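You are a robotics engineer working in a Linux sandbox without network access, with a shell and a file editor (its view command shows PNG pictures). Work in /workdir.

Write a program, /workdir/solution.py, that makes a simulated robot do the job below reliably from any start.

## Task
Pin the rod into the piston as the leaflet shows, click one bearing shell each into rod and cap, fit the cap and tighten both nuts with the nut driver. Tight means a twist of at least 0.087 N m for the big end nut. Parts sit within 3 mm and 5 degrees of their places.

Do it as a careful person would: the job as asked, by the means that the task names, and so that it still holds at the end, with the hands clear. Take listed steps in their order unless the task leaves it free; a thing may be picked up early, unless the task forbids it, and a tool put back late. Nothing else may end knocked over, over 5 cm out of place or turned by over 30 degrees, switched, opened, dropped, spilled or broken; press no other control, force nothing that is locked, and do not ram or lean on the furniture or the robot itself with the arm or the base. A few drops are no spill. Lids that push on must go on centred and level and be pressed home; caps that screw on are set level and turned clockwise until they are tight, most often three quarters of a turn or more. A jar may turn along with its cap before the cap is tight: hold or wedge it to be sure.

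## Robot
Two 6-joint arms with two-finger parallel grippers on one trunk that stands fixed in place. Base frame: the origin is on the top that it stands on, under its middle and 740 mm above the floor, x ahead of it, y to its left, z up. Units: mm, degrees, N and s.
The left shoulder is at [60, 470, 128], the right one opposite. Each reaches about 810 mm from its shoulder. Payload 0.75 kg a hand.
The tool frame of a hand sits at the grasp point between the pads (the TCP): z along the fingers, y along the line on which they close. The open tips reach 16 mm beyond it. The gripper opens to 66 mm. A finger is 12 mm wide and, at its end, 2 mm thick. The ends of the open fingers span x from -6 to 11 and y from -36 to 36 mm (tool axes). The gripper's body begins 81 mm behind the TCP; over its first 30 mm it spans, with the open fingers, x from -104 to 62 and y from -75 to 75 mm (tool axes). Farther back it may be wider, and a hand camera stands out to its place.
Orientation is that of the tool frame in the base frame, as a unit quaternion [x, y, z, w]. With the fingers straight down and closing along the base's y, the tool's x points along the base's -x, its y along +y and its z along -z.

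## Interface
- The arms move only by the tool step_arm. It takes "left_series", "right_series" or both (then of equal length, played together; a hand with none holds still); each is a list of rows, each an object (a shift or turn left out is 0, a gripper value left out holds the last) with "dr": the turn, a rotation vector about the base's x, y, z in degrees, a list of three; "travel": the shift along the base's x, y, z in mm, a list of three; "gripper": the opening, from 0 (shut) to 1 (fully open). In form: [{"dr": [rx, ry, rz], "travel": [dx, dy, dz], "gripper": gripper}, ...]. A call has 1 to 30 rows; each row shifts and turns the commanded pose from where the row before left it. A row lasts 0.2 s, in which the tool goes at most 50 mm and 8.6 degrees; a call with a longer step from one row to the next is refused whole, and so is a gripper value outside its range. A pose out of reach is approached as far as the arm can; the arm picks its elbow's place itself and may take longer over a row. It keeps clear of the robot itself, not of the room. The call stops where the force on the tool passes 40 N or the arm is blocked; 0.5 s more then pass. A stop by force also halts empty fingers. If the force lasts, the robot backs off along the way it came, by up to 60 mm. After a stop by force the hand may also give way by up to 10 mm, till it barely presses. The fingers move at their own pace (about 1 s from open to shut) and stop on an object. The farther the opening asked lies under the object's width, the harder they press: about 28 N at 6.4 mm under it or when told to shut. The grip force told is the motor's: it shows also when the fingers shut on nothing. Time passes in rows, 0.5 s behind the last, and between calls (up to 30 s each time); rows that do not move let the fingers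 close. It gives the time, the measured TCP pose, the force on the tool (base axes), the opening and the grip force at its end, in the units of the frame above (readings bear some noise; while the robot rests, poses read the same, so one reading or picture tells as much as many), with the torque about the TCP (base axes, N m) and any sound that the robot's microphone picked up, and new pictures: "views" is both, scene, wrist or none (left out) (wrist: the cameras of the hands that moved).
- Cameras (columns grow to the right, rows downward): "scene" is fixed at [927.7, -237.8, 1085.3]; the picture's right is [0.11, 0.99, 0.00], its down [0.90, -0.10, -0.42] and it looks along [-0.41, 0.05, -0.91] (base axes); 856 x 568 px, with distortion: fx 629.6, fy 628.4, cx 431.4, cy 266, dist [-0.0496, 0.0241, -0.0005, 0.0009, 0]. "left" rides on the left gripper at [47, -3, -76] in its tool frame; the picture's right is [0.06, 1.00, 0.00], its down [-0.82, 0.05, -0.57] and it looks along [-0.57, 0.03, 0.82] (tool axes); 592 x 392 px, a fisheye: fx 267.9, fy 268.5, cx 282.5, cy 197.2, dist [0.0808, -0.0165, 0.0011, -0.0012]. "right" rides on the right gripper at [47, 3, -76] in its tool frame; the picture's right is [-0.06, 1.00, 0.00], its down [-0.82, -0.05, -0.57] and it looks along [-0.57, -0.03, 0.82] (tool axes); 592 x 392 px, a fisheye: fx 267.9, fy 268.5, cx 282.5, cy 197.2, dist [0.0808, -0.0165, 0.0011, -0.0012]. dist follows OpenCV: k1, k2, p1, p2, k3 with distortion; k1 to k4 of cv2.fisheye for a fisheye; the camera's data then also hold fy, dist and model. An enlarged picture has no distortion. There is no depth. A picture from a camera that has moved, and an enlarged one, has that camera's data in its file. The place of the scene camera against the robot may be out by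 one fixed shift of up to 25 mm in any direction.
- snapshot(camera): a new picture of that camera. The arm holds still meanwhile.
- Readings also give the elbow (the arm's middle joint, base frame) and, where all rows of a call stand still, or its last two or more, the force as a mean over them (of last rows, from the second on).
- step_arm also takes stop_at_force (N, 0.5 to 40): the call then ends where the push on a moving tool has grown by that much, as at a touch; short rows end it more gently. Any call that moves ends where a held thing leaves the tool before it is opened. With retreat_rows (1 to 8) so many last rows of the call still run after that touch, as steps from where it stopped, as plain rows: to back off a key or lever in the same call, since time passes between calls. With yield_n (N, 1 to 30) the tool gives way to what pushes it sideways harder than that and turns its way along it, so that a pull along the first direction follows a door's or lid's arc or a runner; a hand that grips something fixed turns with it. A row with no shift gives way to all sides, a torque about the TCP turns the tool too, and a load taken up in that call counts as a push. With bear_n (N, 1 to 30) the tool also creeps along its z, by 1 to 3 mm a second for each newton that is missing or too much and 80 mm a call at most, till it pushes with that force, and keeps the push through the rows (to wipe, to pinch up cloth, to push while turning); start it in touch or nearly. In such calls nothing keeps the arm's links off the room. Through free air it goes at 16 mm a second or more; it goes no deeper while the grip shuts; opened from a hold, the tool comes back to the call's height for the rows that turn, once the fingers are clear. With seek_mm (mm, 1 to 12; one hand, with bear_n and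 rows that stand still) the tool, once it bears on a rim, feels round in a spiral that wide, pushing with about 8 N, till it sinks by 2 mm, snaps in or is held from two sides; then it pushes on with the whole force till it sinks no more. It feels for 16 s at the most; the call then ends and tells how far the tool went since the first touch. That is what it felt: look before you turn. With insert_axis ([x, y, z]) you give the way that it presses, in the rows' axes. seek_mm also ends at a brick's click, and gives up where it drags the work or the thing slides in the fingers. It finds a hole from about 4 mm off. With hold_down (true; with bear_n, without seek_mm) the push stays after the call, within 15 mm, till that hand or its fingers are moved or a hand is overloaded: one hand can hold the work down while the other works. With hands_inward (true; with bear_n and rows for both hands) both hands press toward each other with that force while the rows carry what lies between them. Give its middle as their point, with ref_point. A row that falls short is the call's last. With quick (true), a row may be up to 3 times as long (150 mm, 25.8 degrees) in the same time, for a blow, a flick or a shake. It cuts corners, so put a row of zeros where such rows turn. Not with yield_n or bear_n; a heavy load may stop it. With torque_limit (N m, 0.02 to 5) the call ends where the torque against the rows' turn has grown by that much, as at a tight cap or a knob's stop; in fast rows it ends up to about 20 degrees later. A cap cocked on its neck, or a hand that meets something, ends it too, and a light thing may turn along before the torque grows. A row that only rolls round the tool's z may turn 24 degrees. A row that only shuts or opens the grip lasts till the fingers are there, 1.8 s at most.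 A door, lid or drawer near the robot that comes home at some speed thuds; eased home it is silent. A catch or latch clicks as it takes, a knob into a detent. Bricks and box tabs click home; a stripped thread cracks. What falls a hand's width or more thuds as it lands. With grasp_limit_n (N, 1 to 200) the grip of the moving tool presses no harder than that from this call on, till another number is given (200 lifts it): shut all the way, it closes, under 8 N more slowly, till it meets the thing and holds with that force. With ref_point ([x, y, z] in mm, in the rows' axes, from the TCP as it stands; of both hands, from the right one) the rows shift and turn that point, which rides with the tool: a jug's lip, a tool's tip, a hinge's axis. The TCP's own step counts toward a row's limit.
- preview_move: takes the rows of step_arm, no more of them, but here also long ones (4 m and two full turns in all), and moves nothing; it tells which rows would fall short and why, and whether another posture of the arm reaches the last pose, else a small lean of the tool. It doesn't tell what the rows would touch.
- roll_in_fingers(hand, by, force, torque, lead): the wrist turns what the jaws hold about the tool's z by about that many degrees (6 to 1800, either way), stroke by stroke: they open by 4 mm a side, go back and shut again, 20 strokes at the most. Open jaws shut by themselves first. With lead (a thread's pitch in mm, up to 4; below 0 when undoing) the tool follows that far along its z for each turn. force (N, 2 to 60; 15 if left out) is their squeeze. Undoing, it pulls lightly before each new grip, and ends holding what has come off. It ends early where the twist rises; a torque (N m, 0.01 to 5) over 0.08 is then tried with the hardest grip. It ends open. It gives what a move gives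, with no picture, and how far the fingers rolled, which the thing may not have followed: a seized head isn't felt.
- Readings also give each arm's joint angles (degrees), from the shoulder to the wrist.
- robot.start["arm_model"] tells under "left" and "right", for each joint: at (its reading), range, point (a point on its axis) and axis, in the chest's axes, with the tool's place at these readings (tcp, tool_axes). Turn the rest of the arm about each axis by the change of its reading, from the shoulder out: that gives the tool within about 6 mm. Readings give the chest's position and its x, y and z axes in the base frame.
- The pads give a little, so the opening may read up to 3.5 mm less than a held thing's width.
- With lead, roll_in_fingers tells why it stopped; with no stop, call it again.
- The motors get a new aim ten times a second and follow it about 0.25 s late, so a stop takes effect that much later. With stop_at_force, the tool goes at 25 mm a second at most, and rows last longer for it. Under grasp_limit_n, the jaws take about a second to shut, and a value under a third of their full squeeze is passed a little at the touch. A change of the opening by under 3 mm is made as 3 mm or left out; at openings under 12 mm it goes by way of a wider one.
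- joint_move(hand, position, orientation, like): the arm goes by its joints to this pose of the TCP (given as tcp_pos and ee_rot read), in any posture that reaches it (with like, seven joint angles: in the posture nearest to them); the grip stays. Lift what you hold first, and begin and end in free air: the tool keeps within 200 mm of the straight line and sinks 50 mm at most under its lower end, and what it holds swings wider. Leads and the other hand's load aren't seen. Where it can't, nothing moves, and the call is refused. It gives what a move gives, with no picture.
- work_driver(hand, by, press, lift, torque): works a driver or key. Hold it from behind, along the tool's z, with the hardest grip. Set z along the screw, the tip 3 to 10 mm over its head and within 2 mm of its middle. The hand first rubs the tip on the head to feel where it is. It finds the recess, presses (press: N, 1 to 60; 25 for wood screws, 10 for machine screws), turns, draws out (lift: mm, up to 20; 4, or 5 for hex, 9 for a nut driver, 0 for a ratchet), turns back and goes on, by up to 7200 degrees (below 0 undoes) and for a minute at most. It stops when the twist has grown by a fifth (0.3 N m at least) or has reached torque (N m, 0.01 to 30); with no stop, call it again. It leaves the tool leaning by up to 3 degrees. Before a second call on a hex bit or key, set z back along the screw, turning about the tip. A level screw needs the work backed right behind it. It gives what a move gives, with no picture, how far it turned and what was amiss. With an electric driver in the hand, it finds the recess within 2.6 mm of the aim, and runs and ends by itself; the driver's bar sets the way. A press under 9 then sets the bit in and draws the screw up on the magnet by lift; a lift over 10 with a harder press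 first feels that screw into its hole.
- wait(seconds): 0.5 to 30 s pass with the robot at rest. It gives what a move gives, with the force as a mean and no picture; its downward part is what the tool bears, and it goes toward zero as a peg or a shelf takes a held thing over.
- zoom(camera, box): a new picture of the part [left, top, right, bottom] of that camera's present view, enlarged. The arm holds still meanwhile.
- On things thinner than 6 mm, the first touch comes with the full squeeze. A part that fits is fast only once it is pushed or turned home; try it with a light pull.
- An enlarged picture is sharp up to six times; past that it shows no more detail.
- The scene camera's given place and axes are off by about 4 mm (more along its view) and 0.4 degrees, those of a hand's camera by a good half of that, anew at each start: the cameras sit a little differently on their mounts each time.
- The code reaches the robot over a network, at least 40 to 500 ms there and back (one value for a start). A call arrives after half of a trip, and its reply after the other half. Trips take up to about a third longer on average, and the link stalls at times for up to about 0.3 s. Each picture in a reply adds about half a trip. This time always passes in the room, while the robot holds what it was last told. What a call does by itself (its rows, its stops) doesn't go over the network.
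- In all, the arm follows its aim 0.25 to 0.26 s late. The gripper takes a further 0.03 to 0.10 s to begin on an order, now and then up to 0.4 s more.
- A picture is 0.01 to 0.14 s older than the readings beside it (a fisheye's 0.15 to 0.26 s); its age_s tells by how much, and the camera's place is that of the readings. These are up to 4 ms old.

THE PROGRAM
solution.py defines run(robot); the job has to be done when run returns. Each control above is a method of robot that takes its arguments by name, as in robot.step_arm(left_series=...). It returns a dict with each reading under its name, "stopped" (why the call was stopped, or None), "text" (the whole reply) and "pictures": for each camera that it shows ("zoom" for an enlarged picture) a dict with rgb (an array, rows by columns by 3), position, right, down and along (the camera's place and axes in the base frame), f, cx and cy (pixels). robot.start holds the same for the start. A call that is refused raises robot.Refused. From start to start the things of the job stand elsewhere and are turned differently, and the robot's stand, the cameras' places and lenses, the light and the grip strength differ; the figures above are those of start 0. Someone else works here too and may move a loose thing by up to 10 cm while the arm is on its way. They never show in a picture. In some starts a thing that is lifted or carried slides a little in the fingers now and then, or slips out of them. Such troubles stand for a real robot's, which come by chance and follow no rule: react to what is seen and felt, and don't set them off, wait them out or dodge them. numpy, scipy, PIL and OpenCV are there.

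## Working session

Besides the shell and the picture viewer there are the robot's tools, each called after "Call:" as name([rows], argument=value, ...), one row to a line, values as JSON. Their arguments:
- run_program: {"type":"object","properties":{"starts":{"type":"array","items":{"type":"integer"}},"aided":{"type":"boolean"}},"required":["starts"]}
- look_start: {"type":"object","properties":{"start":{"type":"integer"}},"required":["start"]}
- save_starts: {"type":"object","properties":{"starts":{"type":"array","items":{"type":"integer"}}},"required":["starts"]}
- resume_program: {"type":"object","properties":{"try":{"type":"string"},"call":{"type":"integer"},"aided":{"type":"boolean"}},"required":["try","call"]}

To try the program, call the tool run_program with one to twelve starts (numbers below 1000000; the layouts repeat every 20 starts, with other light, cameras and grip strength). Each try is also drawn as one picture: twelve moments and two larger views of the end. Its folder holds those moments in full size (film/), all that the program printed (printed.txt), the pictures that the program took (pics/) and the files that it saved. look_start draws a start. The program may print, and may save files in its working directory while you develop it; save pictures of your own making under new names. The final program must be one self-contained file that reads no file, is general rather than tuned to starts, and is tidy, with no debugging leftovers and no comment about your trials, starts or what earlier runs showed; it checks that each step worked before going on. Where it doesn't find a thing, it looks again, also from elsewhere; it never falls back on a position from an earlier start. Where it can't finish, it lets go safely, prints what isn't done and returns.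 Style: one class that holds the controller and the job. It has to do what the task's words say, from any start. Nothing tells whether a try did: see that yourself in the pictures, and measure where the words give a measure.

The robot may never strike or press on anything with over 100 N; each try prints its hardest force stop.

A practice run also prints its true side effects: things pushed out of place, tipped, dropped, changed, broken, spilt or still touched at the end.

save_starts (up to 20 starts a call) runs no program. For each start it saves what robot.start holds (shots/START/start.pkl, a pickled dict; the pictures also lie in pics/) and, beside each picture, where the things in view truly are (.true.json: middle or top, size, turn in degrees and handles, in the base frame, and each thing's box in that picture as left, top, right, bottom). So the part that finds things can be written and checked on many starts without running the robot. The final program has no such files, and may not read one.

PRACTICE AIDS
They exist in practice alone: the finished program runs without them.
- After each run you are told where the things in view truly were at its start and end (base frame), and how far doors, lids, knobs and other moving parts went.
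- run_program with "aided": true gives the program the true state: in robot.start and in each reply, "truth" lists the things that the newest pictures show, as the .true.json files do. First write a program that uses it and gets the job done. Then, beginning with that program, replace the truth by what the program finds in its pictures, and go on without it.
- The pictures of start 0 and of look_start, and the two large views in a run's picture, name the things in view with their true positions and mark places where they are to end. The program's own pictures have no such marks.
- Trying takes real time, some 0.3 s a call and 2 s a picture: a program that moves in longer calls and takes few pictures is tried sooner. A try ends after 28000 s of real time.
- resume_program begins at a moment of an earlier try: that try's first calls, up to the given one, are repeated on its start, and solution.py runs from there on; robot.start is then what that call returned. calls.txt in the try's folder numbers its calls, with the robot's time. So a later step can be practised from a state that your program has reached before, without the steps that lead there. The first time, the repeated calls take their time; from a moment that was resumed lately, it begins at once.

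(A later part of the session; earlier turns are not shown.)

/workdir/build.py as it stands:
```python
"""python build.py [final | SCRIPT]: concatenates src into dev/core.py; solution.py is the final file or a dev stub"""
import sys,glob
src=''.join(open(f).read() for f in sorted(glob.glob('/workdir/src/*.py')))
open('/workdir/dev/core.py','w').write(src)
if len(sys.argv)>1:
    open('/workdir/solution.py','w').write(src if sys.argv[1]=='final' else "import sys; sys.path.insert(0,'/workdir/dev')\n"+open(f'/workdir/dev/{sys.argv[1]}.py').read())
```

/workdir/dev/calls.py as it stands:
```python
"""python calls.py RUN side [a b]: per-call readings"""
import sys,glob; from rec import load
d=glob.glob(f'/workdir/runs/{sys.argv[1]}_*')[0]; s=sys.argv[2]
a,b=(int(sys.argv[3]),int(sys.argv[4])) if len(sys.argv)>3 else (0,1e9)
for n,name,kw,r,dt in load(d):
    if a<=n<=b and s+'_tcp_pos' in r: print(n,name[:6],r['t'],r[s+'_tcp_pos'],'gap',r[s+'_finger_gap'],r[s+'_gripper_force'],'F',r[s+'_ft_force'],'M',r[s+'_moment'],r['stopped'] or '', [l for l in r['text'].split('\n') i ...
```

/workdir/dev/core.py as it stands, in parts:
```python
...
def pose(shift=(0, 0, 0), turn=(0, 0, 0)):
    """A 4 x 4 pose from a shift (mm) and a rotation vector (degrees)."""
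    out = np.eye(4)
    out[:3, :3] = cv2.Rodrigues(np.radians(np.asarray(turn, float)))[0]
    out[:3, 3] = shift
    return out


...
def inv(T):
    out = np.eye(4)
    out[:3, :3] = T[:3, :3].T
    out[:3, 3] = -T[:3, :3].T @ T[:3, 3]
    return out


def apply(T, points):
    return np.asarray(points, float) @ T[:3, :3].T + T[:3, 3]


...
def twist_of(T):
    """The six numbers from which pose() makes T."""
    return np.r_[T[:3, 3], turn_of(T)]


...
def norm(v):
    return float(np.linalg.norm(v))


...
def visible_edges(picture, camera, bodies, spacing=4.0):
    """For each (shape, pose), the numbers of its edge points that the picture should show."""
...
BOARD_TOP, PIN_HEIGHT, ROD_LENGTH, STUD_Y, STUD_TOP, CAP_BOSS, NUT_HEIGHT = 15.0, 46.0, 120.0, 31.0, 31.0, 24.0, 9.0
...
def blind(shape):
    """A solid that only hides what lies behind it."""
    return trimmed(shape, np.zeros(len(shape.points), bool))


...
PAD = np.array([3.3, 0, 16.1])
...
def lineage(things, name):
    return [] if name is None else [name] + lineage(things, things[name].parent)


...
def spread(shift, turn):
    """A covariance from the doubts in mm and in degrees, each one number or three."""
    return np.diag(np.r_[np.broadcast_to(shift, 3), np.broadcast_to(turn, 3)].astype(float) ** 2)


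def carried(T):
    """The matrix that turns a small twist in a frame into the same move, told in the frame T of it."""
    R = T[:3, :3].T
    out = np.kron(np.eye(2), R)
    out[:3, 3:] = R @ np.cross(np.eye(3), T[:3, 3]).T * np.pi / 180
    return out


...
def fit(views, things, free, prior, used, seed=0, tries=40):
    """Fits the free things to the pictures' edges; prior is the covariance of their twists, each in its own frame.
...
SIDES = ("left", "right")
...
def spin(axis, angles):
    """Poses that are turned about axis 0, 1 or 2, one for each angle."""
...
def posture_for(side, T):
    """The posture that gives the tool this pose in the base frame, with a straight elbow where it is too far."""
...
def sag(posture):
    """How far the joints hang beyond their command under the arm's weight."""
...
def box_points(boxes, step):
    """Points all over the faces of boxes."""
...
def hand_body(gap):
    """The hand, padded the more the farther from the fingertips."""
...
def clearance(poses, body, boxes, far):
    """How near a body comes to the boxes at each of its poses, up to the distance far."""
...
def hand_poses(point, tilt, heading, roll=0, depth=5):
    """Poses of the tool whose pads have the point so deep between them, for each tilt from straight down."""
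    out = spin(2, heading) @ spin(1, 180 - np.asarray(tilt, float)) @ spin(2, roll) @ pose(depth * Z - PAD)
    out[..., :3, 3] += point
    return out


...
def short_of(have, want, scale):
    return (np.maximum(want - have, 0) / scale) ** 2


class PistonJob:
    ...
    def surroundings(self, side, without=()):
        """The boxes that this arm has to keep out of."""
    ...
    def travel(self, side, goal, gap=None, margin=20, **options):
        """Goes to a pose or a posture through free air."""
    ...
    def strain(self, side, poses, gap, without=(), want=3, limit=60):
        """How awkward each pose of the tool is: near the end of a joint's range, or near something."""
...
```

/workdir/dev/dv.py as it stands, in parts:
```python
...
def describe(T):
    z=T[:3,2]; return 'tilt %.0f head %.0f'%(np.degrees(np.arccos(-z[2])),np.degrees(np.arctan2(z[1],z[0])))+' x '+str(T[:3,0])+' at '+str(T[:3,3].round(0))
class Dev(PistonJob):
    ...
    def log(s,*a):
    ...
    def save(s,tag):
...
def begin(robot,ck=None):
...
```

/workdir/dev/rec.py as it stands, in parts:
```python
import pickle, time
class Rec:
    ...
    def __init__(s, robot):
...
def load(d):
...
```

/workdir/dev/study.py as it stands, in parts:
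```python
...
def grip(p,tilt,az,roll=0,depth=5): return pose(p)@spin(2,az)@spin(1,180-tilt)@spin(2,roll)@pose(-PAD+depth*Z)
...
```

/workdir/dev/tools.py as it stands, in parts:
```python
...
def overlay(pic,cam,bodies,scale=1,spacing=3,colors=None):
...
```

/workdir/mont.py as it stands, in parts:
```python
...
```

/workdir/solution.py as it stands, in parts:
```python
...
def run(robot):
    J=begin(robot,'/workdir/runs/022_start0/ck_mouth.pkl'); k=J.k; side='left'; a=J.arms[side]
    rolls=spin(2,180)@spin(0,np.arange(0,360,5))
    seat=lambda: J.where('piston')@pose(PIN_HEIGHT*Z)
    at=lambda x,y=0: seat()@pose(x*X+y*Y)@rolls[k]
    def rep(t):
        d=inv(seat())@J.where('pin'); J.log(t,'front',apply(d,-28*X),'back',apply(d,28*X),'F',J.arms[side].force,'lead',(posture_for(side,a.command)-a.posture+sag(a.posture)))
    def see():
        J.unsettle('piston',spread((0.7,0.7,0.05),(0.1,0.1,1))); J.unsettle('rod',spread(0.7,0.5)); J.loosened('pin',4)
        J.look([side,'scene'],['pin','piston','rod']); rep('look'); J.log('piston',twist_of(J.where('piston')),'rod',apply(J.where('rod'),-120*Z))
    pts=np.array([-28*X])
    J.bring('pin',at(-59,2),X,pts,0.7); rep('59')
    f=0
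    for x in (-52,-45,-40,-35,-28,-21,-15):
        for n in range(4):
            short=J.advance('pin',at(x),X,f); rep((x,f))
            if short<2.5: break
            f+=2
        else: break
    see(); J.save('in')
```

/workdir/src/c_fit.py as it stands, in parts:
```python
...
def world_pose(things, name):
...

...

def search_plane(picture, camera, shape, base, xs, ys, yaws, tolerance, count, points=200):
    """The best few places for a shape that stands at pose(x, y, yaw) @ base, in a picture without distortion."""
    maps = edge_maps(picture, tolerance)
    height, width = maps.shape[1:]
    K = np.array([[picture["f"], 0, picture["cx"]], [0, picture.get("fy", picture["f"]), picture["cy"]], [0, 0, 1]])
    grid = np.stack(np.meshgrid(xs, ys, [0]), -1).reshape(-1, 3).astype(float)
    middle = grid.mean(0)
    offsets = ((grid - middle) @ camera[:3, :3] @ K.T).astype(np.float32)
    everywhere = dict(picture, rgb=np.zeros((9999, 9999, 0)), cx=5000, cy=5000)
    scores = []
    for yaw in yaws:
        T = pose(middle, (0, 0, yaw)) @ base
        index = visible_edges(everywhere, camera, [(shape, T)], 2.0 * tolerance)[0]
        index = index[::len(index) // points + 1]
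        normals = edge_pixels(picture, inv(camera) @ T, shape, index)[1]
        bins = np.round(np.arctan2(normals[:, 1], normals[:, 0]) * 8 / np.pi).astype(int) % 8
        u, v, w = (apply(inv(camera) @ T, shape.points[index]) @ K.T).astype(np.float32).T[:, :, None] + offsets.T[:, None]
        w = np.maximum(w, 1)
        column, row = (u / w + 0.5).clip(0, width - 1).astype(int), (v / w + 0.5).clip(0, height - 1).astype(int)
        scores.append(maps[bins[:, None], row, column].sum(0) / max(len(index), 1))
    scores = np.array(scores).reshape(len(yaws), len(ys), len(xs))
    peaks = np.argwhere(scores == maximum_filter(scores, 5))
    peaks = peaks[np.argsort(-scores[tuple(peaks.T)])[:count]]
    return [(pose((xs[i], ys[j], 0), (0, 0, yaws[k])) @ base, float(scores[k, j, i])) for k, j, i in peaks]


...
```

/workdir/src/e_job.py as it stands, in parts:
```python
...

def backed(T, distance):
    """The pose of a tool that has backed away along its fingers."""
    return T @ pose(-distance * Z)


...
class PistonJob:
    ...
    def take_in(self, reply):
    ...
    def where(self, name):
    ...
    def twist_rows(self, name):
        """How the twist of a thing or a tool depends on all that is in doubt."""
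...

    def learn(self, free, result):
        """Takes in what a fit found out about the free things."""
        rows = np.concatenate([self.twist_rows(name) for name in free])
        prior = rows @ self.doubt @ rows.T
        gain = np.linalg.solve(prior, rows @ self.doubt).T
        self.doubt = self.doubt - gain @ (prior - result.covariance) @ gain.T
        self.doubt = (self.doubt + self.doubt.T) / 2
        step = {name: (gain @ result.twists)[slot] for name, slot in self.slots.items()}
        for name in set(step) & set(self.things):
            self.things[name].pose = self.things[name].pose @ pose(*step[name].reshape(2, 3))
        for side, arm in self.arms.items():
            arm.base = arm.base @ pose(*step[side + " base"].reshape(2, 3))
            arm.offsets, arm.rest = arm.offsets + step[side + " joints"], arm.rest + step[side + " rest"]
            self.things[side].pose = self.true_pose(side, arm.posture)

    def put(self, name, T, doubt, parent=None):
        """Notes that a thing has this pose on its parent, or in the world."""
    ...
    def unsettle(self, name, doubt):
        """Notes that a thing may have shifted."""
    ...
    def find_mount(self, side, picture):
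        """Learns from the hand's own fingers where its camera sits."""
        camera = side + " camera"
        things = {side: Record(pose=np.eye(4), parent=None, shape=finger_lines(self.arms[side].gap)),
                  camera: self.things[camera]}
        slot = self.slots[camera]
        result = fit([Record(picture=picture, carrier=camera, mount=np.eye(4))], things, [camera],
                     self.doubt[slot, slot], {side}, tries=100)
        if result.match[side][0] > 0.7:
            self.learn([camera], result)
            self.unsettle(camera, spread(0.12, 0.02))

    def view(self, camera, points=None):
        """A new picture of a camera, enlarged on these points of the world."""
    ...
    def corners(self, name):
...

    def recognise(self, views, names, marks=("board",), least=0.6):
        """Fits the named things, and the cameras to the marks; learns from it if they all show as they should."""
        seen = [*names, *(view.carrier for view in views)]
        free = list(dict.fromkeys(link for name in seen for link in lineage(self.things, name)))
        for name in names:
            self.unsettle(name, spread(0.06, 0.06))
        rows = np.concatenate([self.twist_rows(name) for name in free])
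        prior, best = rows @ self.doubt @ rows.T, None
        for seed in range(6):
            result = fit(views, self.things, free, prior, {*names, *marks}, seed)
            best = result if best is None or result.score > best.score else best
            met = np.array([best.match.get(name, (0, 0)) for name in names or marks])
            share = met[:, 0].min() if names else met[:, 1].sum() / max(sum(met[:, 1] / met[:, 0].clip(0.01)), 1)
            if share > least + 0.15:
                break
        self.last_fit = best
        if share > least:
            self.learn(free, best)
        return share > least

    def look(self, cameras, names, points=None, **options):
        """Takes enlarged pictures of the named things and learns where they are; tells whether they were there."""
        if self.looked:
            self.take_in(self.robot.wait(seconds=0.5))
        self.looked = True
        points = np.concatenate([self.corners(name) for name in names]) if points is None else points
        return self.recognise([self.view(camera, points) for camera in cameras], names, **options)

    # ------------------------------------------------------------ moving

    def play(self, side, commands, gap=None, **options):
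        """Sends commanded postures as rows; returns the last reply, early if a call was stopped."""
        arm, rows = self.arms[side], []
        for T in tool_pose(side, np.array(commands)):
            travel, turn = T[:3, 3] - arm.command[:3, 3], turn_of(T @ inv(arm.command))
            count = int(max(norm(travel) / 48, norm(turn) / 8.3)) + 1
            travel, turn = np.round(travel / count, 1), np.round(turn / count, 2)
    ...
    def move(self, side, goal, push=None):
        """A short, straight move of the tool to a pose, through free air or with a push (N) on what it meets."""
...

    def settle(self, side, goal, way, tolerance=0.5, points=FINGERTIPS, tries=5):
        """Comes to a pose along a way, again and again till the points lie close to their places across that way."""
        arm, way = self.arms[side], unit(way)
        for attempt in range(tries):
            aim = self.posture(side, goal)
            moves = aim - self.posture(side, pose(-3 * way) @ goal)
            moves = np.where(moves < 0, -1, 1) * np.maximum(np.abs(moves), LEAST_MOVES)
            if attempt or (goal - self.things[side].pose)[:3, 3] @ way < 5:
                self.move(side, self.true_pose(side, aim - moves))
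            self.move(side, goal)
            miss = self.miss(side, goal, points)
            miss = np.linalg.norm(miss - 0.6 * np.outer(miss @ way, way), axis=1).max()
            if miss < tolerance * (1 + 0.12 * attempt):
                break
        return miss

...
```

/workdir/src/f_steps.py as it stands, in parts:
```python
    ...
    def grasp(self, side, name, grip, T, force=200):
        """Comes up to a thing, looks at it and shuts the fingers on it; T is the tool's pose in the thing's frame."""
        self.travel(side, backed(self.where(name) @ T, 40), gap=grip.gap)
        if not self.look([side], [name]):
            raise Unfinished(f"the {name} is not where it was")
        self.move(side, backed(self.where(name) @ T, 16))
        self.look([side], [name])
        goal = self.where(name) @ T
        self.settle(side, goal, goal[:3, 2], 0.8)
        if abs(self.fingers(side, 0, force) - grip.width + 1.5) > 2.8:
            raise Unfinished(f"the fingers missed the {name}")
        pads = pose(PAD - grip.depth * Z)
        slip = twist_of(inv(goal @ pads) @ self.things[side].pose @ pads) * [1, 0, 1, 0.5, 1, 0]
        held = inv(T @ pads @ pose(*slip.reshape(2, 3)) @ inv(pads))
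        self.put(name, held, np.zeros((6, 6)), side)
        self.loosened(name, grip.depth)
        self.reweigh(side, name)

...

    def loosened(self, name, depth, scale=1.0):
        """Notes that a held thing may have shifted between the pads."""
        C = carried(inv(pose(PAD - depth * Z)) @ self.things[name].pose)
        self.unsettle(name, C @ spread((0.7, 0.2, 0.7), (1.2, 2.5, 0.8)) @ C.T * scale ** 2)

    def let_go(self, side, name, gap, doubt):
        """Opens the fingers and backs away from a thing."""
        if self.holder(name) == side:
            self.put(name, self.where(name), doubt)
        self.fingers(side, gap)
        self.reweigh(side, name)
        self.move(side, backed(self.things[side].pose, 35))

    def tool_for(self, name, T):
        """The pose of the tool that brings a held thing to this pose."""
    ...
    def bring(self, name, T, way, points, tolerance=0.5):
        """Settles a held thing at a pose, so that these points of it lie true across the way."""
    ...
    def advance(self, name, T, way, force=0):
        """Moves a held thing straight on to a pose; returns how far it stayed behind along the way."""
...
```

```bash
cd /workdir
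python - <<'E'
import re
p='src/e_job.py'; s=open(p).read()
a=s.index('    def recognise('); b=s.index('    # ------------------------------------------------------------ moving')
s=s[:a]+'''    def recognise(self, views, names, marks=("board",), least=0.6, seeds=6):
        """Fits the named things, and the cameras to the marks; learns from it if they all show as they should."""
        seen = [*names, *(view.carrier for view in views)]
        free = list(dict.fromkeys(link for name in seen for link in lineage(self.things, name)))
        for name in names:
            self.unsettle(name, spread(0.06, 0.06))
        rows = np.concatenate([self.twist_rows(name) for name in free])
        prior, best = rows @ self.doubt @ rows.T, None
        for seed in range(seeds):
            result = fit(views, self.things, free, prior, {*names, *marks}, seed)
            best = result if best is None or result.score > best.score else best
            met = np.array([best.match.get(name, (0, 0)) for name in names or marks])
            share = met[:, 0].min() if names else met[:, 1].sum() / max(sum(met[:, 1] / met[:, 0].clip(0.01)), 1)
            if share > max(least, 0.75):
                break
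        self.last_fit = best
        if share > least:
            self.learn(free, best)
        return share > least

    def look(self, cameras, names, points=None, **options):
        """Takes enlarged pictures of the named things and learns where they are; tells whether they were there."""
        if self.looked:
            self.take_in(self.robot.wait(seconds=0.5))
        self.looked = True
        points = np.concatenate([self.corners(name) for name in names]) if points is None else points
        views = [self.view(camera, points) for camera in cameras]
        if self.recognise(views, names, **options):
            return True
        before = self.doubt.copy()
        for name in names:
            if self.things[name].parent in SIDES:
                self.loosened(name, spread((5, 0.4, 5), (2, 10, 2)))
            else:
                self.unsettle(name, spread(1.2, 1.5))
        for side in SIDES:
            self.unsettle(side + " rest", spread(0.7, 0.2))
        if self.recognise(views, names, **{**options, "least": 0.68, "seeds": 30}):
            return True
        self.doubt = before
        return False

'''+s[b:]
open(p,'w').write(s)
p='src/f_steps.py'; s=open(p).read()
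a=s.index('    def loosened('); b=s.index('    def let_go(')
s=s[:a]+'''    def loosened(self, name, doubt=spread((0.7, 0.2, 0.7), (1.2, 2.5, 0.8))):
        """Notes that a held thing may have shifted between the pads."""
        C = carried(inv(pose(PAD - 4 * Z)) @ self.things[name].pose)
        self.unsettle(name, C @ doubt @ C.T)

'''+s[b:]
s=s.replace("self.loosened(name, grip.depth)","self.loosened(name)")
open(p,'w').write(s)
E
cat > dev/x4.py <<'E'
from dv import *
def run(robot):
    J=begin(robot,'/workdir/runs/022_start0/ck_mouth.pkl'); k=J.k; side='left'; a=J.arms[side]
    rolls=spin(2,180)@spin(0,np.arange(0,360,5))
    seat=lambda: J.where('piston')@pose(PIN_HEIGHT*Z)
    def at(x,y=0):
        Ts=seat()@pose(x*X+y*Y)@rolls
        return Ts[np.argmax((Ts[:,:3,:3]*J.where('pin')[:3,:3]).sum((1,2)))]
    def rep(t):
        d=inv(seat())@J.where('pin'); J.log(t,'front',apply(d,-28*X),'back',apply(d,28*X),'F',J.arms[side].force,'lead',(posture_for(side,a.command)-a.posture+sag(a.posture)))
    def see():
        J.unsettle('piston',spread((0.5,0.5,0.05),(0.1,0.1,1))); J.unsettle('rod',spread(0.5,0.4)); J.loosened('pin')
        J.look([side,'scene'],['pin','piston','rod']); rep('look'); J.log('piston',twist_of(J.where('piston')),'rod',apply(J.where('rod'),-120*Z))
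    pts=np.array([-28*X])
    J.move(side,pose(-14*X)@J.things[side].pose); see()
    J.move(side,J.tool_for('pin',at(-63))); see()
    J.bring('pin',at(-58.5,1),X,pts,0.7); rep('58.5')
    f=0
    for x in (-56.5,-54.5,-52,-49,-45,-40,-35,-28,-21):
        for n in range(4):
            short=J.advance('pin',at(x),X,f); rep((x,f))
            if short<2: break
            f+=1.5
        else: break
        if x in (-52,-40): see()
    see(); J.save('in')
E
python build.py x4
```

```text
(no output)
```

Call:
resume_program(try="022_start0", call=122)

```text
start 0: the program ran to its end; ended at 243 s after 19 calls; force stops 0; side effects: pr pin is still touched; picture: runs/027_start0/film.png
truly, at the start (base frame, mm): forged piston rod middle [485.0, -130.0, 100.0], turned 90.0 degrees; wrist pin middle [615.0, -120.0, 35.0], turned 90.0 degrees; big end cap middle [485.0, 190.0, 34.0], turned 90.0 degrees; bearing shell middle [615.0, -240.0, 35.0], turned 90.0 degrees; bearing shell middle [515.0, -240.0, 35.0], turned 90.0 degrees; big end nut middle [395.0, 108.0, 20.0], turned 117.0 degrees; big end nut middle [457.0, 264.0, 20.0], turned -54.0 degrees; mailer leaflet middle [233.0, -860.0, 173.0], turned 90.0 degrees; piston leaflet middle [243.0, -34.0, 133.0], turned 90.0 degrees; stubby nut driver middle [575.0, 310.0, 64.0], turned 90.0 degrees; piston parts board middle [535.0, 30.0, 81.0], turned 90.0 degrees; slipper piston middle [555.0, 30.0, 41.0], turned 90.0 degrees; cylinder head leaflet middle [27.0, -860.0, 173.0], turned 90.0 degrees
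truly, at the end (base frame, mm): forged piston rod middle [556.0, 30.0, 113.0], turned 90.0 degrees; wrist pin middle [499.0, 24.0, 45.0], turned -100.0 degrees; big end cap middle [485.0, 190.0, 34.0], turned 90.0 degrees; bearing shell middle [615.0, -240.0, 35.0], turned 90.0 degrees; bearing shell middle [515.0, -240.0, 35.0], turned 90.0 degrees; big end nut middle [457.0, 264.0, 20.0], turned -54.0 degrees; piston parts board middle [535.0, 30.0, 81.0], turned 90.0 degrees; slipper piston middle [556.0, 30.0, 41.0], turned 90.0 degrees; piston leaflet middle [243.0, -34.0, 133.0], turned 90.0 degrees; stubby nut driver middle [575.0, 310.0, 64.0], turned 90.0 degrees
checkpoint in call 141 t 241
```

```bash
cd /workdir; cat runs/027*/log.txt | cut -c1-220; ls runs/027*/*.jpg
```

```text
[125 t198] look ['left camera', 'scene camera'] FAIL {'piston': (0.74, 409), 'pin': (0.21, 42), 'rod': (0.91, 739), 'board': (0.91, 1241)} 0.8s
[125 t198]       pin [ 0.04  0.11  0.22  0.15  0.29 -0.36]
[125 t198]       left [-0.16 -0.07 -0.44 -0.05 -0.07  0.02]
[125 t198] look ['left camera', 'scene camera'] FAIL {'piston': (0.75, 421), 'pin': (0.34, 61), 'rod': (0.91, 745), 'board': (0.91, 1238)} 8.1s
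[125 t198]       pin [-1.14  6.32 -0.42 -0.1  -1.33 -6.77]
[125 t198]       left [-0.18 -0.18 -0.58 -0.09 -0.03 -0.03]
[125 t198] look front [-45.8   -2.71  -2.44] back [-101.8    -2.3    -2.29] F [  6.1 -11.2  -0.2] lead [ 0.05 -1.24  0.72  0.5  -0.17 -0.53]
[125 t198] piston [ 0.05 -0.08  0.02 -0.04  0.03 -0.14] rod [ 0.85 -1.4  45.25]
[128 t209] look ['left camera', 'scene camera'] FAIL {'piston': (0.75, 401), 'pin': (0.19, 34), 'rod': (0.9, 690), 'board': (0.9, 1310)} 1.1s
[128 t209]       pin [-0.18  0.16  0.31  0.2   0.41 -0.82]
[128 t209]       left [-0.34 -0.76  0.06  0.02 -0.05  0.04]
[128 t209] look ['left camera', 'scene camera'] FAIL {'piston': (0.75, 387), 'pin': (0.52, 101), 'rod': (0.91, 706), 'board': (0.89, 1322)} 8.1s
[128 t209]       pin [ 2.5  -8.02 -0.09 -0.36 -0.05  0.62]
[128 t209]       left [-0.39 -0.77 -0.03  0.01  0.01  0.03]
[128 t209] look front [-35.3    1.64  -1.51] back [-91.3    1.67  -1.45] F [-4.8  9.9  1.4] lead [-0.01  1.13 -1.11 -0.37  0.33  0.47]
[128 t209] piston [ 0.05 -0.08  0.02 -0.04  0.03 -0.14] rod [ 0.85 -1.4  45.25]
[130 t222] settle left 0.38 in 2
[130 t222] 58.5 front [-30.79   0.64  -0.04] back [-86.79   0.73  -0.11] F [-5.5 10.1  0.5] lead [ 0.18  0.78 -0.43 -0.2  -0.2   0.08]
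[131 t224] (-56.5, 0) front [-29.17   0.54  -0.15] back [-85.17   0.65  -0.21] F [-6.4  9.5  0.2] lead [ 0.16  0.99 -0.86 -0.38  0.17  0.23]
[132 t225] (-54.5, 0) front [-26.65   0.34  -0.1 ] back [-82.65   0.5   -0.16] F [-5.4  9.6  0.7] lead [ 0.11  0.94 -0.75 -0.33  0.21  0.1 ]
[133 t226] (-52, 0) front [-25.09   0.27   0.2 ] back [-81.09   0.5    0.15] F [-6.5  8.3  1. ] lead [ 0.18  1.1  -0.98 -0.35  0.3   0.15]
[135 t226] look ['left camera', 'scene camera'] FAIL {'piston': (0.78, 387), 'pin': (0.29, 51), 'rod': (0.89, 694), 'board': (0.88, 1327)} 1.5s
[135 t226]       pin [ 0.57 -4.2   0.02 -0.02 -0.05  8.9 ]
[135 t226]       left [-0.42  0.06  0.18 -0.09  0.02 -0.08]
[135 t226] look ['left camera', 'scene camera'] ok {'piston': (0.78, 375), 'pin': (0.68, 127), 'rod': (0.9, 688), 'board': (0.88, 1336)} 8.0s
[135 t226]       pin [  6.08 -10.49   0.59   0.08   1.43   1.9 ]
[135 t226]       left [-0.45  0.06  0.15 -0.1   0.06 -0.08]
[135 t226] look front [-30.79   0.17  11.74] back [-86.74   1.5    9.82] F [-6.5  8.3  1. ] lead [ 0.18  1.1  -0.98 -0.35  0.3   0.15]
[135 t226] piston [ 0.11 -0.09  0.09 -0.03 -0.01 -0.15] rod [ 0.81 -1.43 45.28]
[136 t238] (-49, 0) front [-27.88  -6.73  -0.78] back [-83.87  -5.87  -0.81] F [-8.4 10.5  1.2] lead [ 0.96  0.9  -0.73 -0.35  0.37  0.33]
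[137 t239] (-49, 1.5) front [-27.84  -6.92  -1.  ] back [-83.83  -5.87  -0.82] F [-9.4  8.  -0.8] lead [ 1.3   0.75 -0.55  0.24  0.16 -0.31]
[138 t240] (-49, 3.0) front [-27.5   -6.29   0.6 ] back [-83.49  -5.61   0.74] F [-6.2  0.9  0.6] lead [ 1.72 -1.04 -0.16  0.73 -0.46 -0.53]
[139 t241] (-49, 4.5) front [-27.36  -6.62  -0.37] back [-83.36  -5.98  -0.35] F [  1.1 -11.2   0.1] lead [ 2.08 -1.04  0.22  0.63 -0.15  0.07]
[141 t241] look ['left camera', 'scene camera'] ok {'piston': (0.78, 395), 'pin': (0.77, 147), 'rod': (0.9, 707), 'board': (0.9, 1159)} 0.2s
[141 t241]       pin [ 0.59  0.12 -0.35  0.1  -0.79  0.13]
[141 t241]       left [ 0.05 -0.27 -0.38  0.03 -0.03  0.08]
[141 t241]       piston [ 1.06 -0.05 -0.03  0.01 -0.    0.11]
[141 t241]       rod [ 0.21  0.06 -0.01 -0.05 -0.31  0.19]
[141 t241] look front [-29.29  -6.09  -0.14] back [-85.29  -6.04  -0.2 ] F [  1.1 -11.2   0.1] lead [ 2.08 -1.04  0.22  0.63 -0.15  0.07]
[141 t241] piston [ 1.18 -0.14  0.07 -0.02 -0.01 -0.05] rod [ 1.67 -1.47 45.27]
[141 t241] checkpoint in
runs/027_start0/look_0125_left.jpg
runs/027_start0/look_0125_scene.jpg
runs/027_start0/look_0128_left.jpg
runs/027_start0/look_0128_scene.jpg
runs/027_start0/look_0135_left.jpg
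runs/027_start0/look_0135_scene.jpg
runs/027_start0/look_0141_left.jpg
runs/027_start0/look_0141_scene.jpg
```

```bash
cd /workdir; python - <<'E'
p='src/e_job.py'; s=open(p).read()
a=s.index('    def recognise('); b=s.index('    # ------------------------------------------------------------ moving')
s=s[:a]+'''    def match(self, views, names, marks, seeds):
        """Fits the named things, and the cameras to the marks; the share tells how well the worst of them shows."""
        seen = [*names, *(view.carrier for view in views)]
        free = list(dict.fromkeys(link for name in seen for link in lineage(self.things, name)))
        rows = np.concatenate([self.twist_rows(name) for name in free])
        prior, best = rows @ self.doubt @ rows.T, None
        for seed in range(seeds):
            result = fit(views, self.things, free, prior, {*names, *marks}, seed)
            best = result if best is None or result.score > best.score else best
            met = np.array([best.match.get(name, (0, 0)) for name in names or marks])
            best.share = met[:, 0].min() if names else met[:, 1].sum() / max(sum(met[:, 1] / met[:, 0].clip(0.01)), 1)
            if best.share > 0.75:
                break
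        return best

    def recognise(self, views, names, marks=("board",), least=0.6):
        """Learns from the views if the named things all show as they should."""
        for name in names:
            self.unsettle(name, spread(0.06, 0.06))
        result = self.match(views, names, marks, 6)
        if result.share > least:
            self.learn(result)
        return result.share > least

    def rediscover(self, views, name, poses, doubt, parent=None, least=0.66):
        """Tries these poses for a thing, and takes the best if it shows as it should."""
        before, known, found = self.things.get(name), self.doubt.copy(), []
        for T in poses:
            self.put(name, T, doubt(T), parent)
            found.append((self.match(views, [name], ("board",), 1), T))
        found = [(result, T) for result, T in found if result.share > least]
        if found:
            result, T = max(found, key=lambda pair: pair[0].share * np.sqrt(pair[0].match[name][1]))
            self.put(name, T, doubt(T), parent)
            self.learn(result)
        else:
            self.things[name], self.doubt = before, known
        return bool(found)

    def find_in_hand(self, name):
        """Looks for a thing that has slid or turned between the pads."""
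        side, held = self.things[name].parent, self.things[name].pose
        view = self.view(side, apply(self.things[side].pose, box_points(np.array([(-45, 45, -35, 35, -15, 45)]), 99)))
        plane, slides = pose(PAD - 4 * Z, (90, 0, 0)), np.arange(-20, 21, 1.0)
        found = search_plane(view.picture, inv(plane) @ self.things[side + " camera"].pose, self.models[name].shape,
                             inv(plane) @ held, slides, slides, np.arange(-60, 61, 3), 2, 12,
                             [(self.things[side].shape, inv(plane))])
        return self.rediscover([view], name, [plane @ T for T, _ in found], lambda T: between_pads(T, 1.5), side)

    def look(self, cameras, names, points=None, **options):
        """Takes enlarged pictures of the named things and learns where they are; tells whether they were there."""
        if self.looked:
            self.take_in(self.robot.wait(seconds=0.5))
        self.looked = True
        points = np.concatenate([self.corners(name) for name in names]) if points is None else points
        views = [self.view(camera, points) for camera in cameras]
        if self.recognise(views, names, **options):
            return True
        for name in names:
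            if self.things[name].parent in SIDES:
                self.find_in_hand(name)
            else:
                self.unsettle(name, spread(1.2, 1.5))
        for side in SIDES:
            self.unsettle(side + " rest", spread(0.7, 0.2))
        return self.recognise(views, names, **options)

'''+s[b:]
s=s.replace('''    def learn(self, free, result):
        """Takes in what a fit found out about the free things."""
        rows = np.concatenate([self.twist_rows(name) for name in free])''','''    def learn(self, result):
        """Takes in what a fit found out about its free things."""
        rows = np.concatenate([self.twist_rows(name) for name in result.poses])''')
s=s.replace("self.learn([camera], result)","self.learn(result)")
s=s.replace('''def backed(T, distance):''','''def between_pads(held, scale=1.0):
    """The doubt about a thing that the fingers hold at this pose."""
    C = carried(inv(pose(PAD - 4 * Z)) @ held)
    return C @ spread((0.7, 0.2, 0.7), (1.2, 2.5, 0.8)) @ C.T * scale ** 2


def backed(T, distance):''')
open(p,'w').write(s)
p='src/f_steps.py'; s=open(p).read()
a=s.index('    def loosened('); b=s.index('    def let_go(')
s=s[:a]+'''    def loosened(self, name):
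        """Notes that a held thing may have shifted between the pads."""
        self.unsettle(name, between_pads(self.things[name].pose))

'''+s[b:]
s=s.replace('''        self.put(name, held, np.zeros((6, 6)), side)
        self.loosened(name)
''','''        self.put(name, held, between_pads(held), side)
''')
open(p,'w').write(s)
p='src/c_fit.py'; s=open(p).read()
s=s.replace("def search_plane(picture, camera, shape, base, xs, ys, yaws, tolerance, count, points=200):","def search_plane(picture, camera, shape, base, xs, ys, yaws, tolerance, count, covers=(), points=200):")
s=s.replace("index = visible_edges(everywhere, camera, [(shape, T)], 2.0 * tolerance)[0]","index = visible_edges(everywhere, camera, [(shape, T), *covers], 2.0 * tolerance)[0]")
open(p,'w').write(s)
p='dev/dv.py'; s=open(p).read()
a=s.index('    def recognise('); b=s.index('    def settle(')
s=s[:a]+'''    def match(s,*a,**o):
        s.last_fit=super().match(*a,**o); return s.last_fit
    def draw(s,views,names,marks,f=None,tag=''):
        th={n:Record(**vars(t)) for n,t in s.things.items()}
        if f:
            for n in f.poses: th[n].pose=f.poses[n]
        for v in views:
            order=[*names,*marks]; order+=[n for n in th if th[n].shape is not None and n not in order]
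            B=[(th[n].shape if n in (*names,*marks) else blind(th[n].shape),world_pose(th,n)) for n in order]
            im=np.concatenate([v.picture['rgb'],overlay(v.picture,world_pose(th,v.carrier),B,1,6)],1)
            Image.fromarray(im).save(f'look_{s.robot.n-1:04d}_{v.carrier.split()[0]}{tag}.jpg',quality=88)
    def recognise(s,views,names,marks=('board',),**o):
        t=time.process_time(); ok=super().recognise(views,names,marks,**o); f=s.last_fit
        s.log('look',' '.join(v.carrier.split()[0] for v in views),'ok' if ok else 'FAIL',' '.join(f'{n}:{a:.2f}/{b}' for n,(a,b) in f.match.items()),f'{time.process_time()-t:.1f}s')
        for k,n in enumerate(f.poses):
            if n!='scene camera' and np.abs(f.twists[6*k:6*k+6]).max()>0.6: s.log('     ',n,f.twists[6*k:6*k+6])
        if s.overlays: s.draw(views,names,marks,f)
        return ok
    def rediscover(s,views,name,*a,**o):
        t=time.process_time(); b=s.things.get(name); ok=super().rediscover(views,name,*a,**o)
        s.log('rediscover',name,ok,twist_of(inv(b.pose)@s.things[name].pose) if ok and b else '',f'{time.process_time()-t:.1f}s')
        if s.overlays and s.things.get(name): s.draw(views,[name],('board',),None,'_re')
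        return ok
'''+s[b:]
open(p,'w').write(s)
E
python build.py x4
```

```text
(no output)
```

Call:
resume_program(try="022_start0", call=122)

```text
start 0: the program ran to its end; ended at 226 s after 26 calls; force stops 0; side effects: pr pin is still touched; picture: runs/028_start0/film.png
truly, at the start (base frame, mm): forged piston rod middle [485.0, -130.0, 100.0], turned 90.0 degrees; wrist pin middle [615.0, -120.0, 35.0], turned 90.0 degrees; big end cap middle [485.0, 190.0, 34.0], turned 90.0 degrees; bearing shell middle [615.0, -240.0, 35.0], turned 90.0 degrees; bearing shell middle [515.0, -240.0, 35.0], turned 90.0 degrees; big end nut middle [395.0, 108.0, 20.0], turned 117.0 degrees; big end nut middle [457.0, 264.0, 20.0], turned -54.0 degrees; mailer leaflet middle [233.0, -860.0, 173.0], turned 90.0 degrees; piston leaflet middle [243.0, -34.0, 133.0], turned 90.0 degrees; stubby nut driver middle [575.0, 310.0, 64.0], turned 90.0 degrees; piston parts board middle [535.0, 30.0, 81.0], turned 90.0 degrees; slipper piston middle [555.0, 30.0, 41.0], turned 90.0 degrees; cylinder head leaflet middle [27.0, -860.0, 173.0], turned 90.0 degrees
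truly, at the end (base frame, mm): forged piston rod middle [556.0, 30.0, 113.0], turned 90.0 degrees; wrist pin middle [499.0, 27.0, 46.0], turned -88.0 degrees; big end cap middle [485.0, 190.0, 34.0], turned 90.0 degrees; bearing shell middle [615.0, -240.0, 35.0], turned 90.0 degrees; bearing shell middle [515.0, -240.0, 35.0], turned 90.0 degrees; big end nut middle [457.0, 264.0, 20.0], turned -54.0 degrees; piston parts board middle [535.0, 30.0, 81.0], turned 90.0 degrees; slipper piston middle [556.0, 30.0, 41.0], turned 90.0 degrees; piston leaflet middle [243.0, -34.0, 133.0], turned 90.0 degrees; stubby nut driver middle [575.0, 310.0, 64.0], turned 90.0 degrees
checkpoint in call 148 t 224
```

```bash
cd /workdir; cat runs/028*/log.txt | cut -c1-220; ls runs/028*/*.jpg
```

```text
[125 t198] look left scene FAIL board:0.91/1239 piston:0.73/398 pin:0.21/41 rod:0.91/750 0.8s
[125 t198]       pin [ 0.09  0.48  0.25  0.19  0.35 -1.27]
[126 t198] rediscover pin True [ 6.03 -9.19 -0.06  0.27  0.12 -0.38] 0.6s
[126 t198] look left scene ok board:0.90/1251 piston:0.77/399 pin:0.91/188 rod:0.91/743 0.2s
[126 t198] look front [-52.22  -2.04   6.87] back [-108.22   -1.5     7.51] F [  6.2 -11.3  -0.2] lead [ 0.04 -1.32  0.81  0.47 -0.16 -0.58]
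[126 t198] piston [ 0.08 -0.14  0.11 -0.05 -0.01 -0.16] rod [ 0.81 -1.45 45.3 ]
[129 t203] look left scene ok board:0.90/1224 piston:0.75/395 pin:0.84/149 rod:0.89/687 0.1s
[129 t203]       left [-0.02 -0.7   0.17  0.09  0.04  0.03]
[129 t203] look front [-33.67   0.57  -1.31] back [-89.67   0.68  -1.01] F [-4.9  9.6  1.8] lead [-0.11  0.85 -0.33  0.65 -0.31 -0.55]
[129 t203] piston [ 0.14 -0.09  0.12 -0.04 -0.03 -0.2 ] rod [ 0.84 -1.41 45.33]
[137 t214] settle left 0.39 in 8
[137 t214] 58.5 front [-31.02   1.3    0.12] back [-87.02   1.35   0.02] F [-6.7  8.6  1.2] lead [ 0.19  0.93 -0.81 -0.41  0.33  0.4 ]
[138 t215] (-56.5, 0) front [-29.16  -0.09   0.44] back [-85.16  -0.1    0.28] F [-6.3 10.3  0.2] lead [ 0.24  1.02 -0.87 -0.51  0.45  0.63]
[139 t216] (-54.5, 0) front [-28.91  -1.5   -0.54] back [-84.91  -1.48  -0.55] F [-8.6 10.9  0.4] lead [ 0.43  0.91 -0.79 -0.33  0.35  0.68]
[140 t217] (-54.5, 1.5) front [-28.8   -1.81  -0.57] back [-84.8   -1.74  -0.41] F [-8.9 10.3  0. ] lead [ 0.8   0.72 -0.46  0.23  0.07  0.16]
[141 t218] (-54.5, 3.0) front [-28.53  -1.79  -0.35] back [-84.53  -1.35  -0.18] F [ 0.6 -6.3  0. ] lead [ 1.14 -1.12  0.32  0.72 -0.39 -0.59]
[142 t220] (-54.5, 4.5) front [-28.22  -1.39  -0.09] back [-84.22  -1.1   -0.13] F [  2.3 -11.4   0. ] lead [ 1.52 -1.05  0.04  0.49 -0.15 -0.24]
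[143 t221] (-52, 4.5) front [-27.86  -1.95   0.05] back [-83.86  -1.92   0.14] F [-14.   11.7   1.3] lead [ 1.72  0.98 -0.96  0.24  0.12  0.6 ]
[144 t222] (-52, 6.0) front [-27.95  -3.53  -0.48] back [-83.95  -3.15  -0.21] F [-13.6  12.9   1.8] lead [ 2.1   0.78 -0.65  0.9  -0.16 -0.08]
[145 t223] (-52, 7.5) front [-28.06  -3.56  -0.33] back [-84.06  -3.1   -0.25] F [-9.2  6.2  1.2] lead [ 2.56  0.7  -0.02  0.94 -0.2  -0.26]
[146 t224] (-52, 9.0) front [-27.94  -3.59  -0.36] back [-83.94  -3.16  -0.28] F [-15.2   7.4   1.3] lead [ 2.95  0.62 -0.63  0.99 -0.3  -0.24]
[148 t224] look left scene ok board:0.89/1197 piston:0.79/391 pin:0.84/144 rod:0.89/727 0.1s
[148 t224]       pin [ 0.18 -0.03 -0.29 -0.33 -0.94  0.2 ]
[148 t224]       piston [ 1.01 -0.15 -0.01  0.03  0.03  0.1 ]
[148 t224] look front [-29.13  -2.52  -0.33] back [-85.12  -3.08  -0.36] F [-15.2   7.4   1.3] lead [ 2.95  0.62 -0.63  0.99 -0.3  -0.24]
[148 t224] piston [ 1.16 -0.24  0.11 -0.01 -0.   -0.1 ] rod [ 1.68 -1.61 45.36]
[148 t224] checkpoint in
runs/028_start0/look_0125_left.jpg
runs/028_start0/look_0125_scene.jpg
runs/028_start0/look_0126_left.jpg
runs/028_start0/look_0126_left_re.jpg
runs/028_start0/look_0126_scene.jpg
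runs/028_start0/look_0129_left.jpg
runs/028_start0/look_0129_scene.jpg
runs/028_start0/look_0148_left.jpg
runs/028_start0/look_0148_scene.jpg
```

View /workdir/runs/028_start0/look_0148_left.jpg

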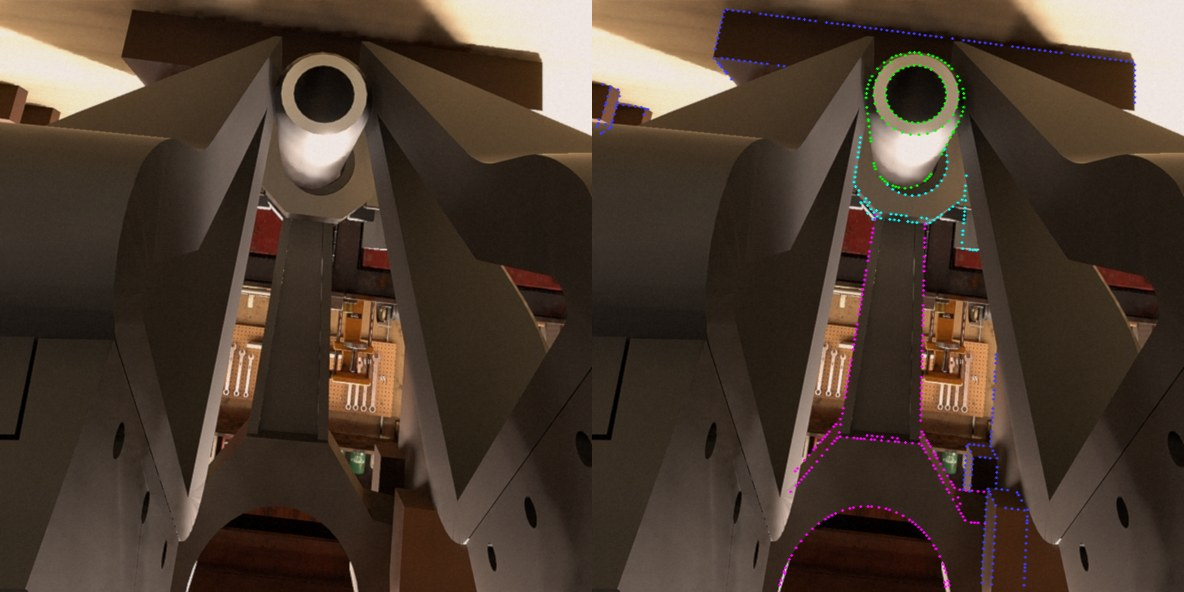

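```bash
cd /workdir; ls pics | head -100; ls runs; ls runs/022_start0/pics | head -5
```

```text
all0.png
all1.png
m.png
m2.png
002_start2
003_start11
003_start13
003_start14
003_start17
003_start18
003_start6
003_start8
004_start0
005_start14
005_start8
006_start0
006_start1
007_start0
008_start0
009_start0
009_start1
009_start12
009_start13
009_start17
009_start19
009_start3
009_start4
009_start6
009_start7
010_start0
010_start13
010_start5
011_start2
011_start4
012_start0
013_start0
014_start0
015_start0
016_start0
017_start0
018_start0
019_start0
020_start1
020_start12
020_start7
021_start0
022_start0
023_start0
024_start2
024_start9
025_start0
026_start0
027_start0
028_start0
090_zoom.json
090_zoom.png
094_zoom.json
094_zoom.png
097_zoom.json
```

```bash
cd /workdir; ls runs/002_start2/pics | grep png | tr '\n' ' '; ls runs/004_start0/pics | grep png | tr '\n' ' '; python mont.py pics/m.png 6 250 $(ls runs/002_start2/pics/*zoom.png | head -24)
```

```text
000_left.png 000_right.png 000_scene.png 001_zoom.png 002_zoom.png 003_zoom.png 004_zoom.png 005_zoom.png 006_zoom.png 007_zoom.png 008_zoom.png 009_zoom.png 010_zoom.png 000_left.png 000_right.png 000_scene.png 002_left.png 006_left.png 007_zoom.png 008_zoom.png 010_zoom.png 070_zoom.png 072_left.png 073_zoom.png 078_left.png 079_scene.png 080_zoom.png 
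```

View /workdir/pics/m.png

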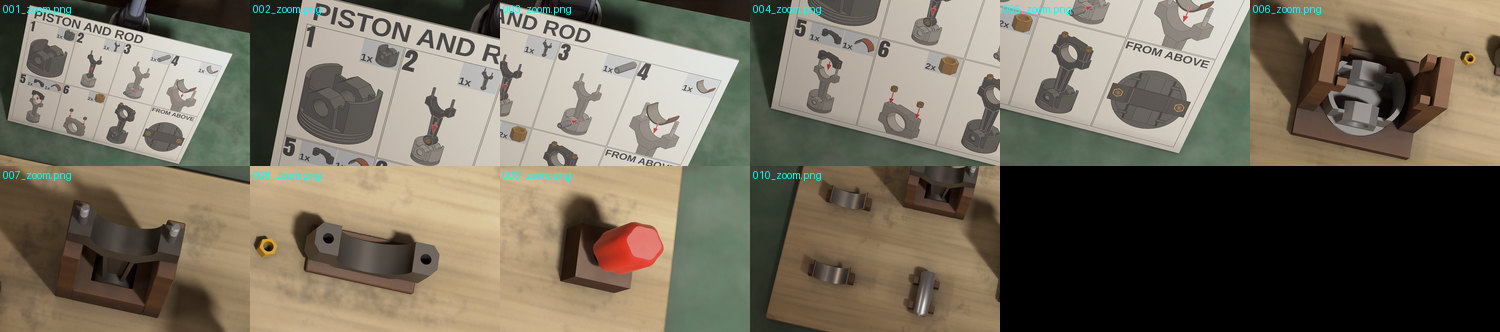

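View /workdir/runs/002_start2/pics/003_zoom.png

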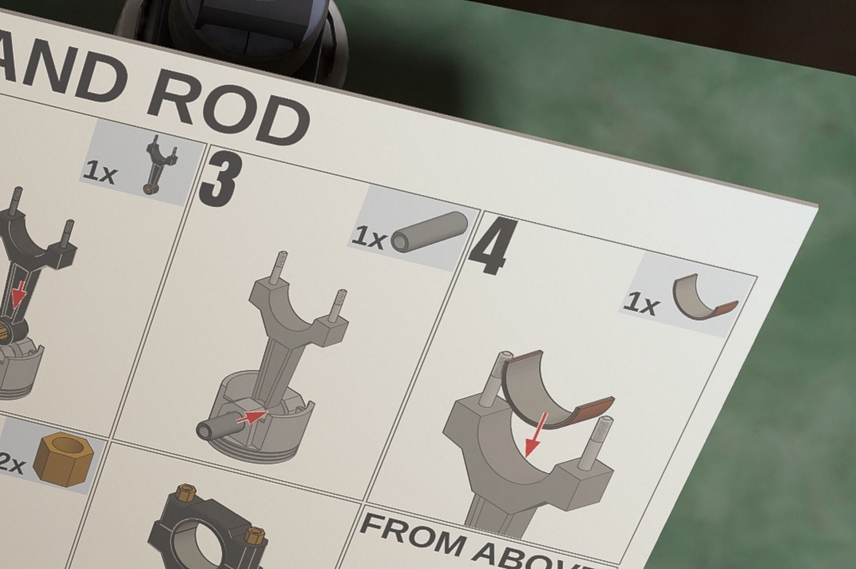

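View /workdir/runs/002_start2/pics/006_zoom.png

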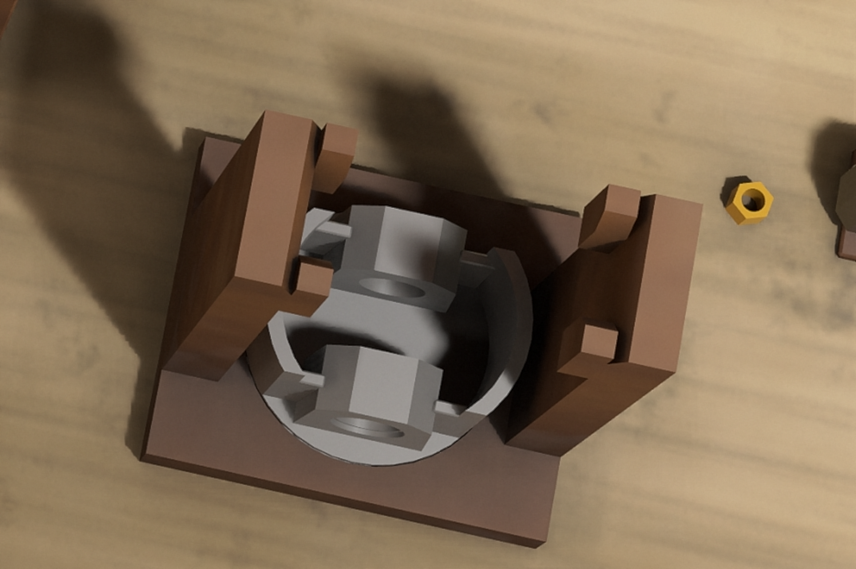

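```bash
cd /workdir; cat > dev/x4.py <<'E'
from dv import *
def run(robot):
    J=begin(robot,'/workdir/runs/022_start0/ck_mouth.pkl'); k=J.k; side='left'; a=J.arms[side]
    rolls=spin(2,180)@spin(0,np.arange(0,360,5))
    seat=lambda: J.where('piston')@pose(PIN_HEIGHT*Z)
    def at(x,y=0,z=0):
        Ts=seat()@pose((x,y,z))@rolls
        return Ts[np.argmax((Ts[:,:3,:3]*J.where('pin')[:3,:3]).sum((1,2)))]
    def rep(t):
        d=inv(seat())@J.where('pin'); J.log(t,'front',apply(d,-28*X),'back',apply(d,28*X),'lead',(posture_for(side,a.command)-a.posture+sag(a.posture)))
    mouth=box_points(np.array([(-50,-25,-16,16,34,62)]),99)
    def see(cams=(side,'scene'),pts=None):
        J.unsettle('piston',spread((0.5,0.5,0.05),(0.1,0.1,1))); J.unsettle('rod',spread(0.5,0.4)); J.loosened('pin')
        J.look(cams,['pin','piston'],pts); rep('look'); J.log('piston',twist_of(J.where('piston')))
    pts=np.array([-28*X])
    J.move(side,pose(-8*X)@J.things[side].pose); see()
    # observer
    dice=np.random.default_rng(0); spot=np.array([-35,0,48.])
    P=np.array([hand_poses(spot,t,h,0)@pose((d/3,0,-d)) for t,h,d in zip(dice.uniform(35,70,400),dice.uniform(50,80,400),dice.uniform(70,120,400))])
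    c=J.strain('right',P,66)+short_of(clearance(P,hand_body(66),J.surroundings('right'),25),25,5)+np.linalg.norm(P[:,:3,3]-spot,axis=1)/30
    J.log('observer',c.min(),describe(P[c.argmin()])); J.travel('right',P[c.argmin()],gap=66)
    J.move(side,J.tool_for('pin',at(-63,2))); see((side,'right')); see((side,'right'),mouth)
    J.bring('pin',at(-58.5,2.2),X,pts,0.7); rep('58.5'); see((side,'right'),mouth); J.save('near')
    for y in (2.2,1.6,1.0,0.5,0,-0.5):
        short=J.advance('pin',at(-55.5,y),X,1); rep(y); see((side,'right'),mouth)
        if short<0.5: break
    f=1
    for x in (-53,-50,-45,-40):
        for n in range(3):
            short=J.advance('pin',at(x),X,f); rep((x,f))
            if short<2: break
            f+=1.5
        else: break
    see((side,'right'),mouth); J.save('in')
E
python build.py x4
```

```text
(no output)
```

Call:
resume_program(try="022_start0", call=122)

```text
start 0: the program ran to its end; ended at 243 s after 34 calls; force stops 0; side effects: pr pin is still touched; picture: runs/029_start0/film.png
truly, at the start (base frame, mm): forged piston rod middle [485.0, -130.0, 100.0], turned 90.0 degrees; wrist pin middle [615.0, -120.0, 35.0], turned 90.0 degrees; big end cap middle [485.0, 190.0, 34.0], turned 90.0 degrees; bearing shell middle [615.0, -240.0, 35.0], turned 90.0 degrees; bearing shell middle [515.0, -240.0, 35.0], turned 90.0 degrees; big end nut middle [395.0, 108.0, 20.0], turned 117.0 degrees; big end nut middle [457.0, 264.0, 20.0], turned -54.0 degrees; mailer leaflet middle [233.0, -860.0, 173.0], turned 90.0 degrees; piston leaflet middle [243.0, -34.0, 133.0], turned 90.0 degrees; stubby nut driver middle [575.0, 310.0, 64.0], turned 90.0 degrees; piston parts board middle [535.0, 30.0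, 81.0], turned 90.0 degrees; slipper piston middle [555.0, 30.0, 41.0], turned 90.0 degrees; cylinder head leaflet middle [27.0, -860.0, 173.0], turned 90.0 degrees
truly, at the end (base frame, mm): forged piston rod middle [556.0, 30.0, 113.0], turned 90.0 degrees; wrist pin middle [499.0, 27.0, 48.0], turned -82.0 degrees; big end cap middle [485.0, 190.0, 34.0], turned 90.0 degrees; bearing shell middle [615.0, -240.0, 35.0], turned 90.0 degrees; bearing shell middle [515.0, -240.0, 35.0], turned 90.0 degrees; big end nut middle [457.0, 264.0, 20.0], turned -54.0 degrees; piston parts board middle [535.0, 30.0, 81.0], turned 90.0 degrees; slipper piston middle [556.0, 30.0, 41.0], turned 90.0 degrees; piston leaflet middle [243.0, -34.0, 133.0], turned 90.0 degrees; stubby nut driver middle [575.0, 310.0, 64.0], turned 90.0 degrees
checkpoint near call 144 t 225
checkpoint in call 154 t 241
```

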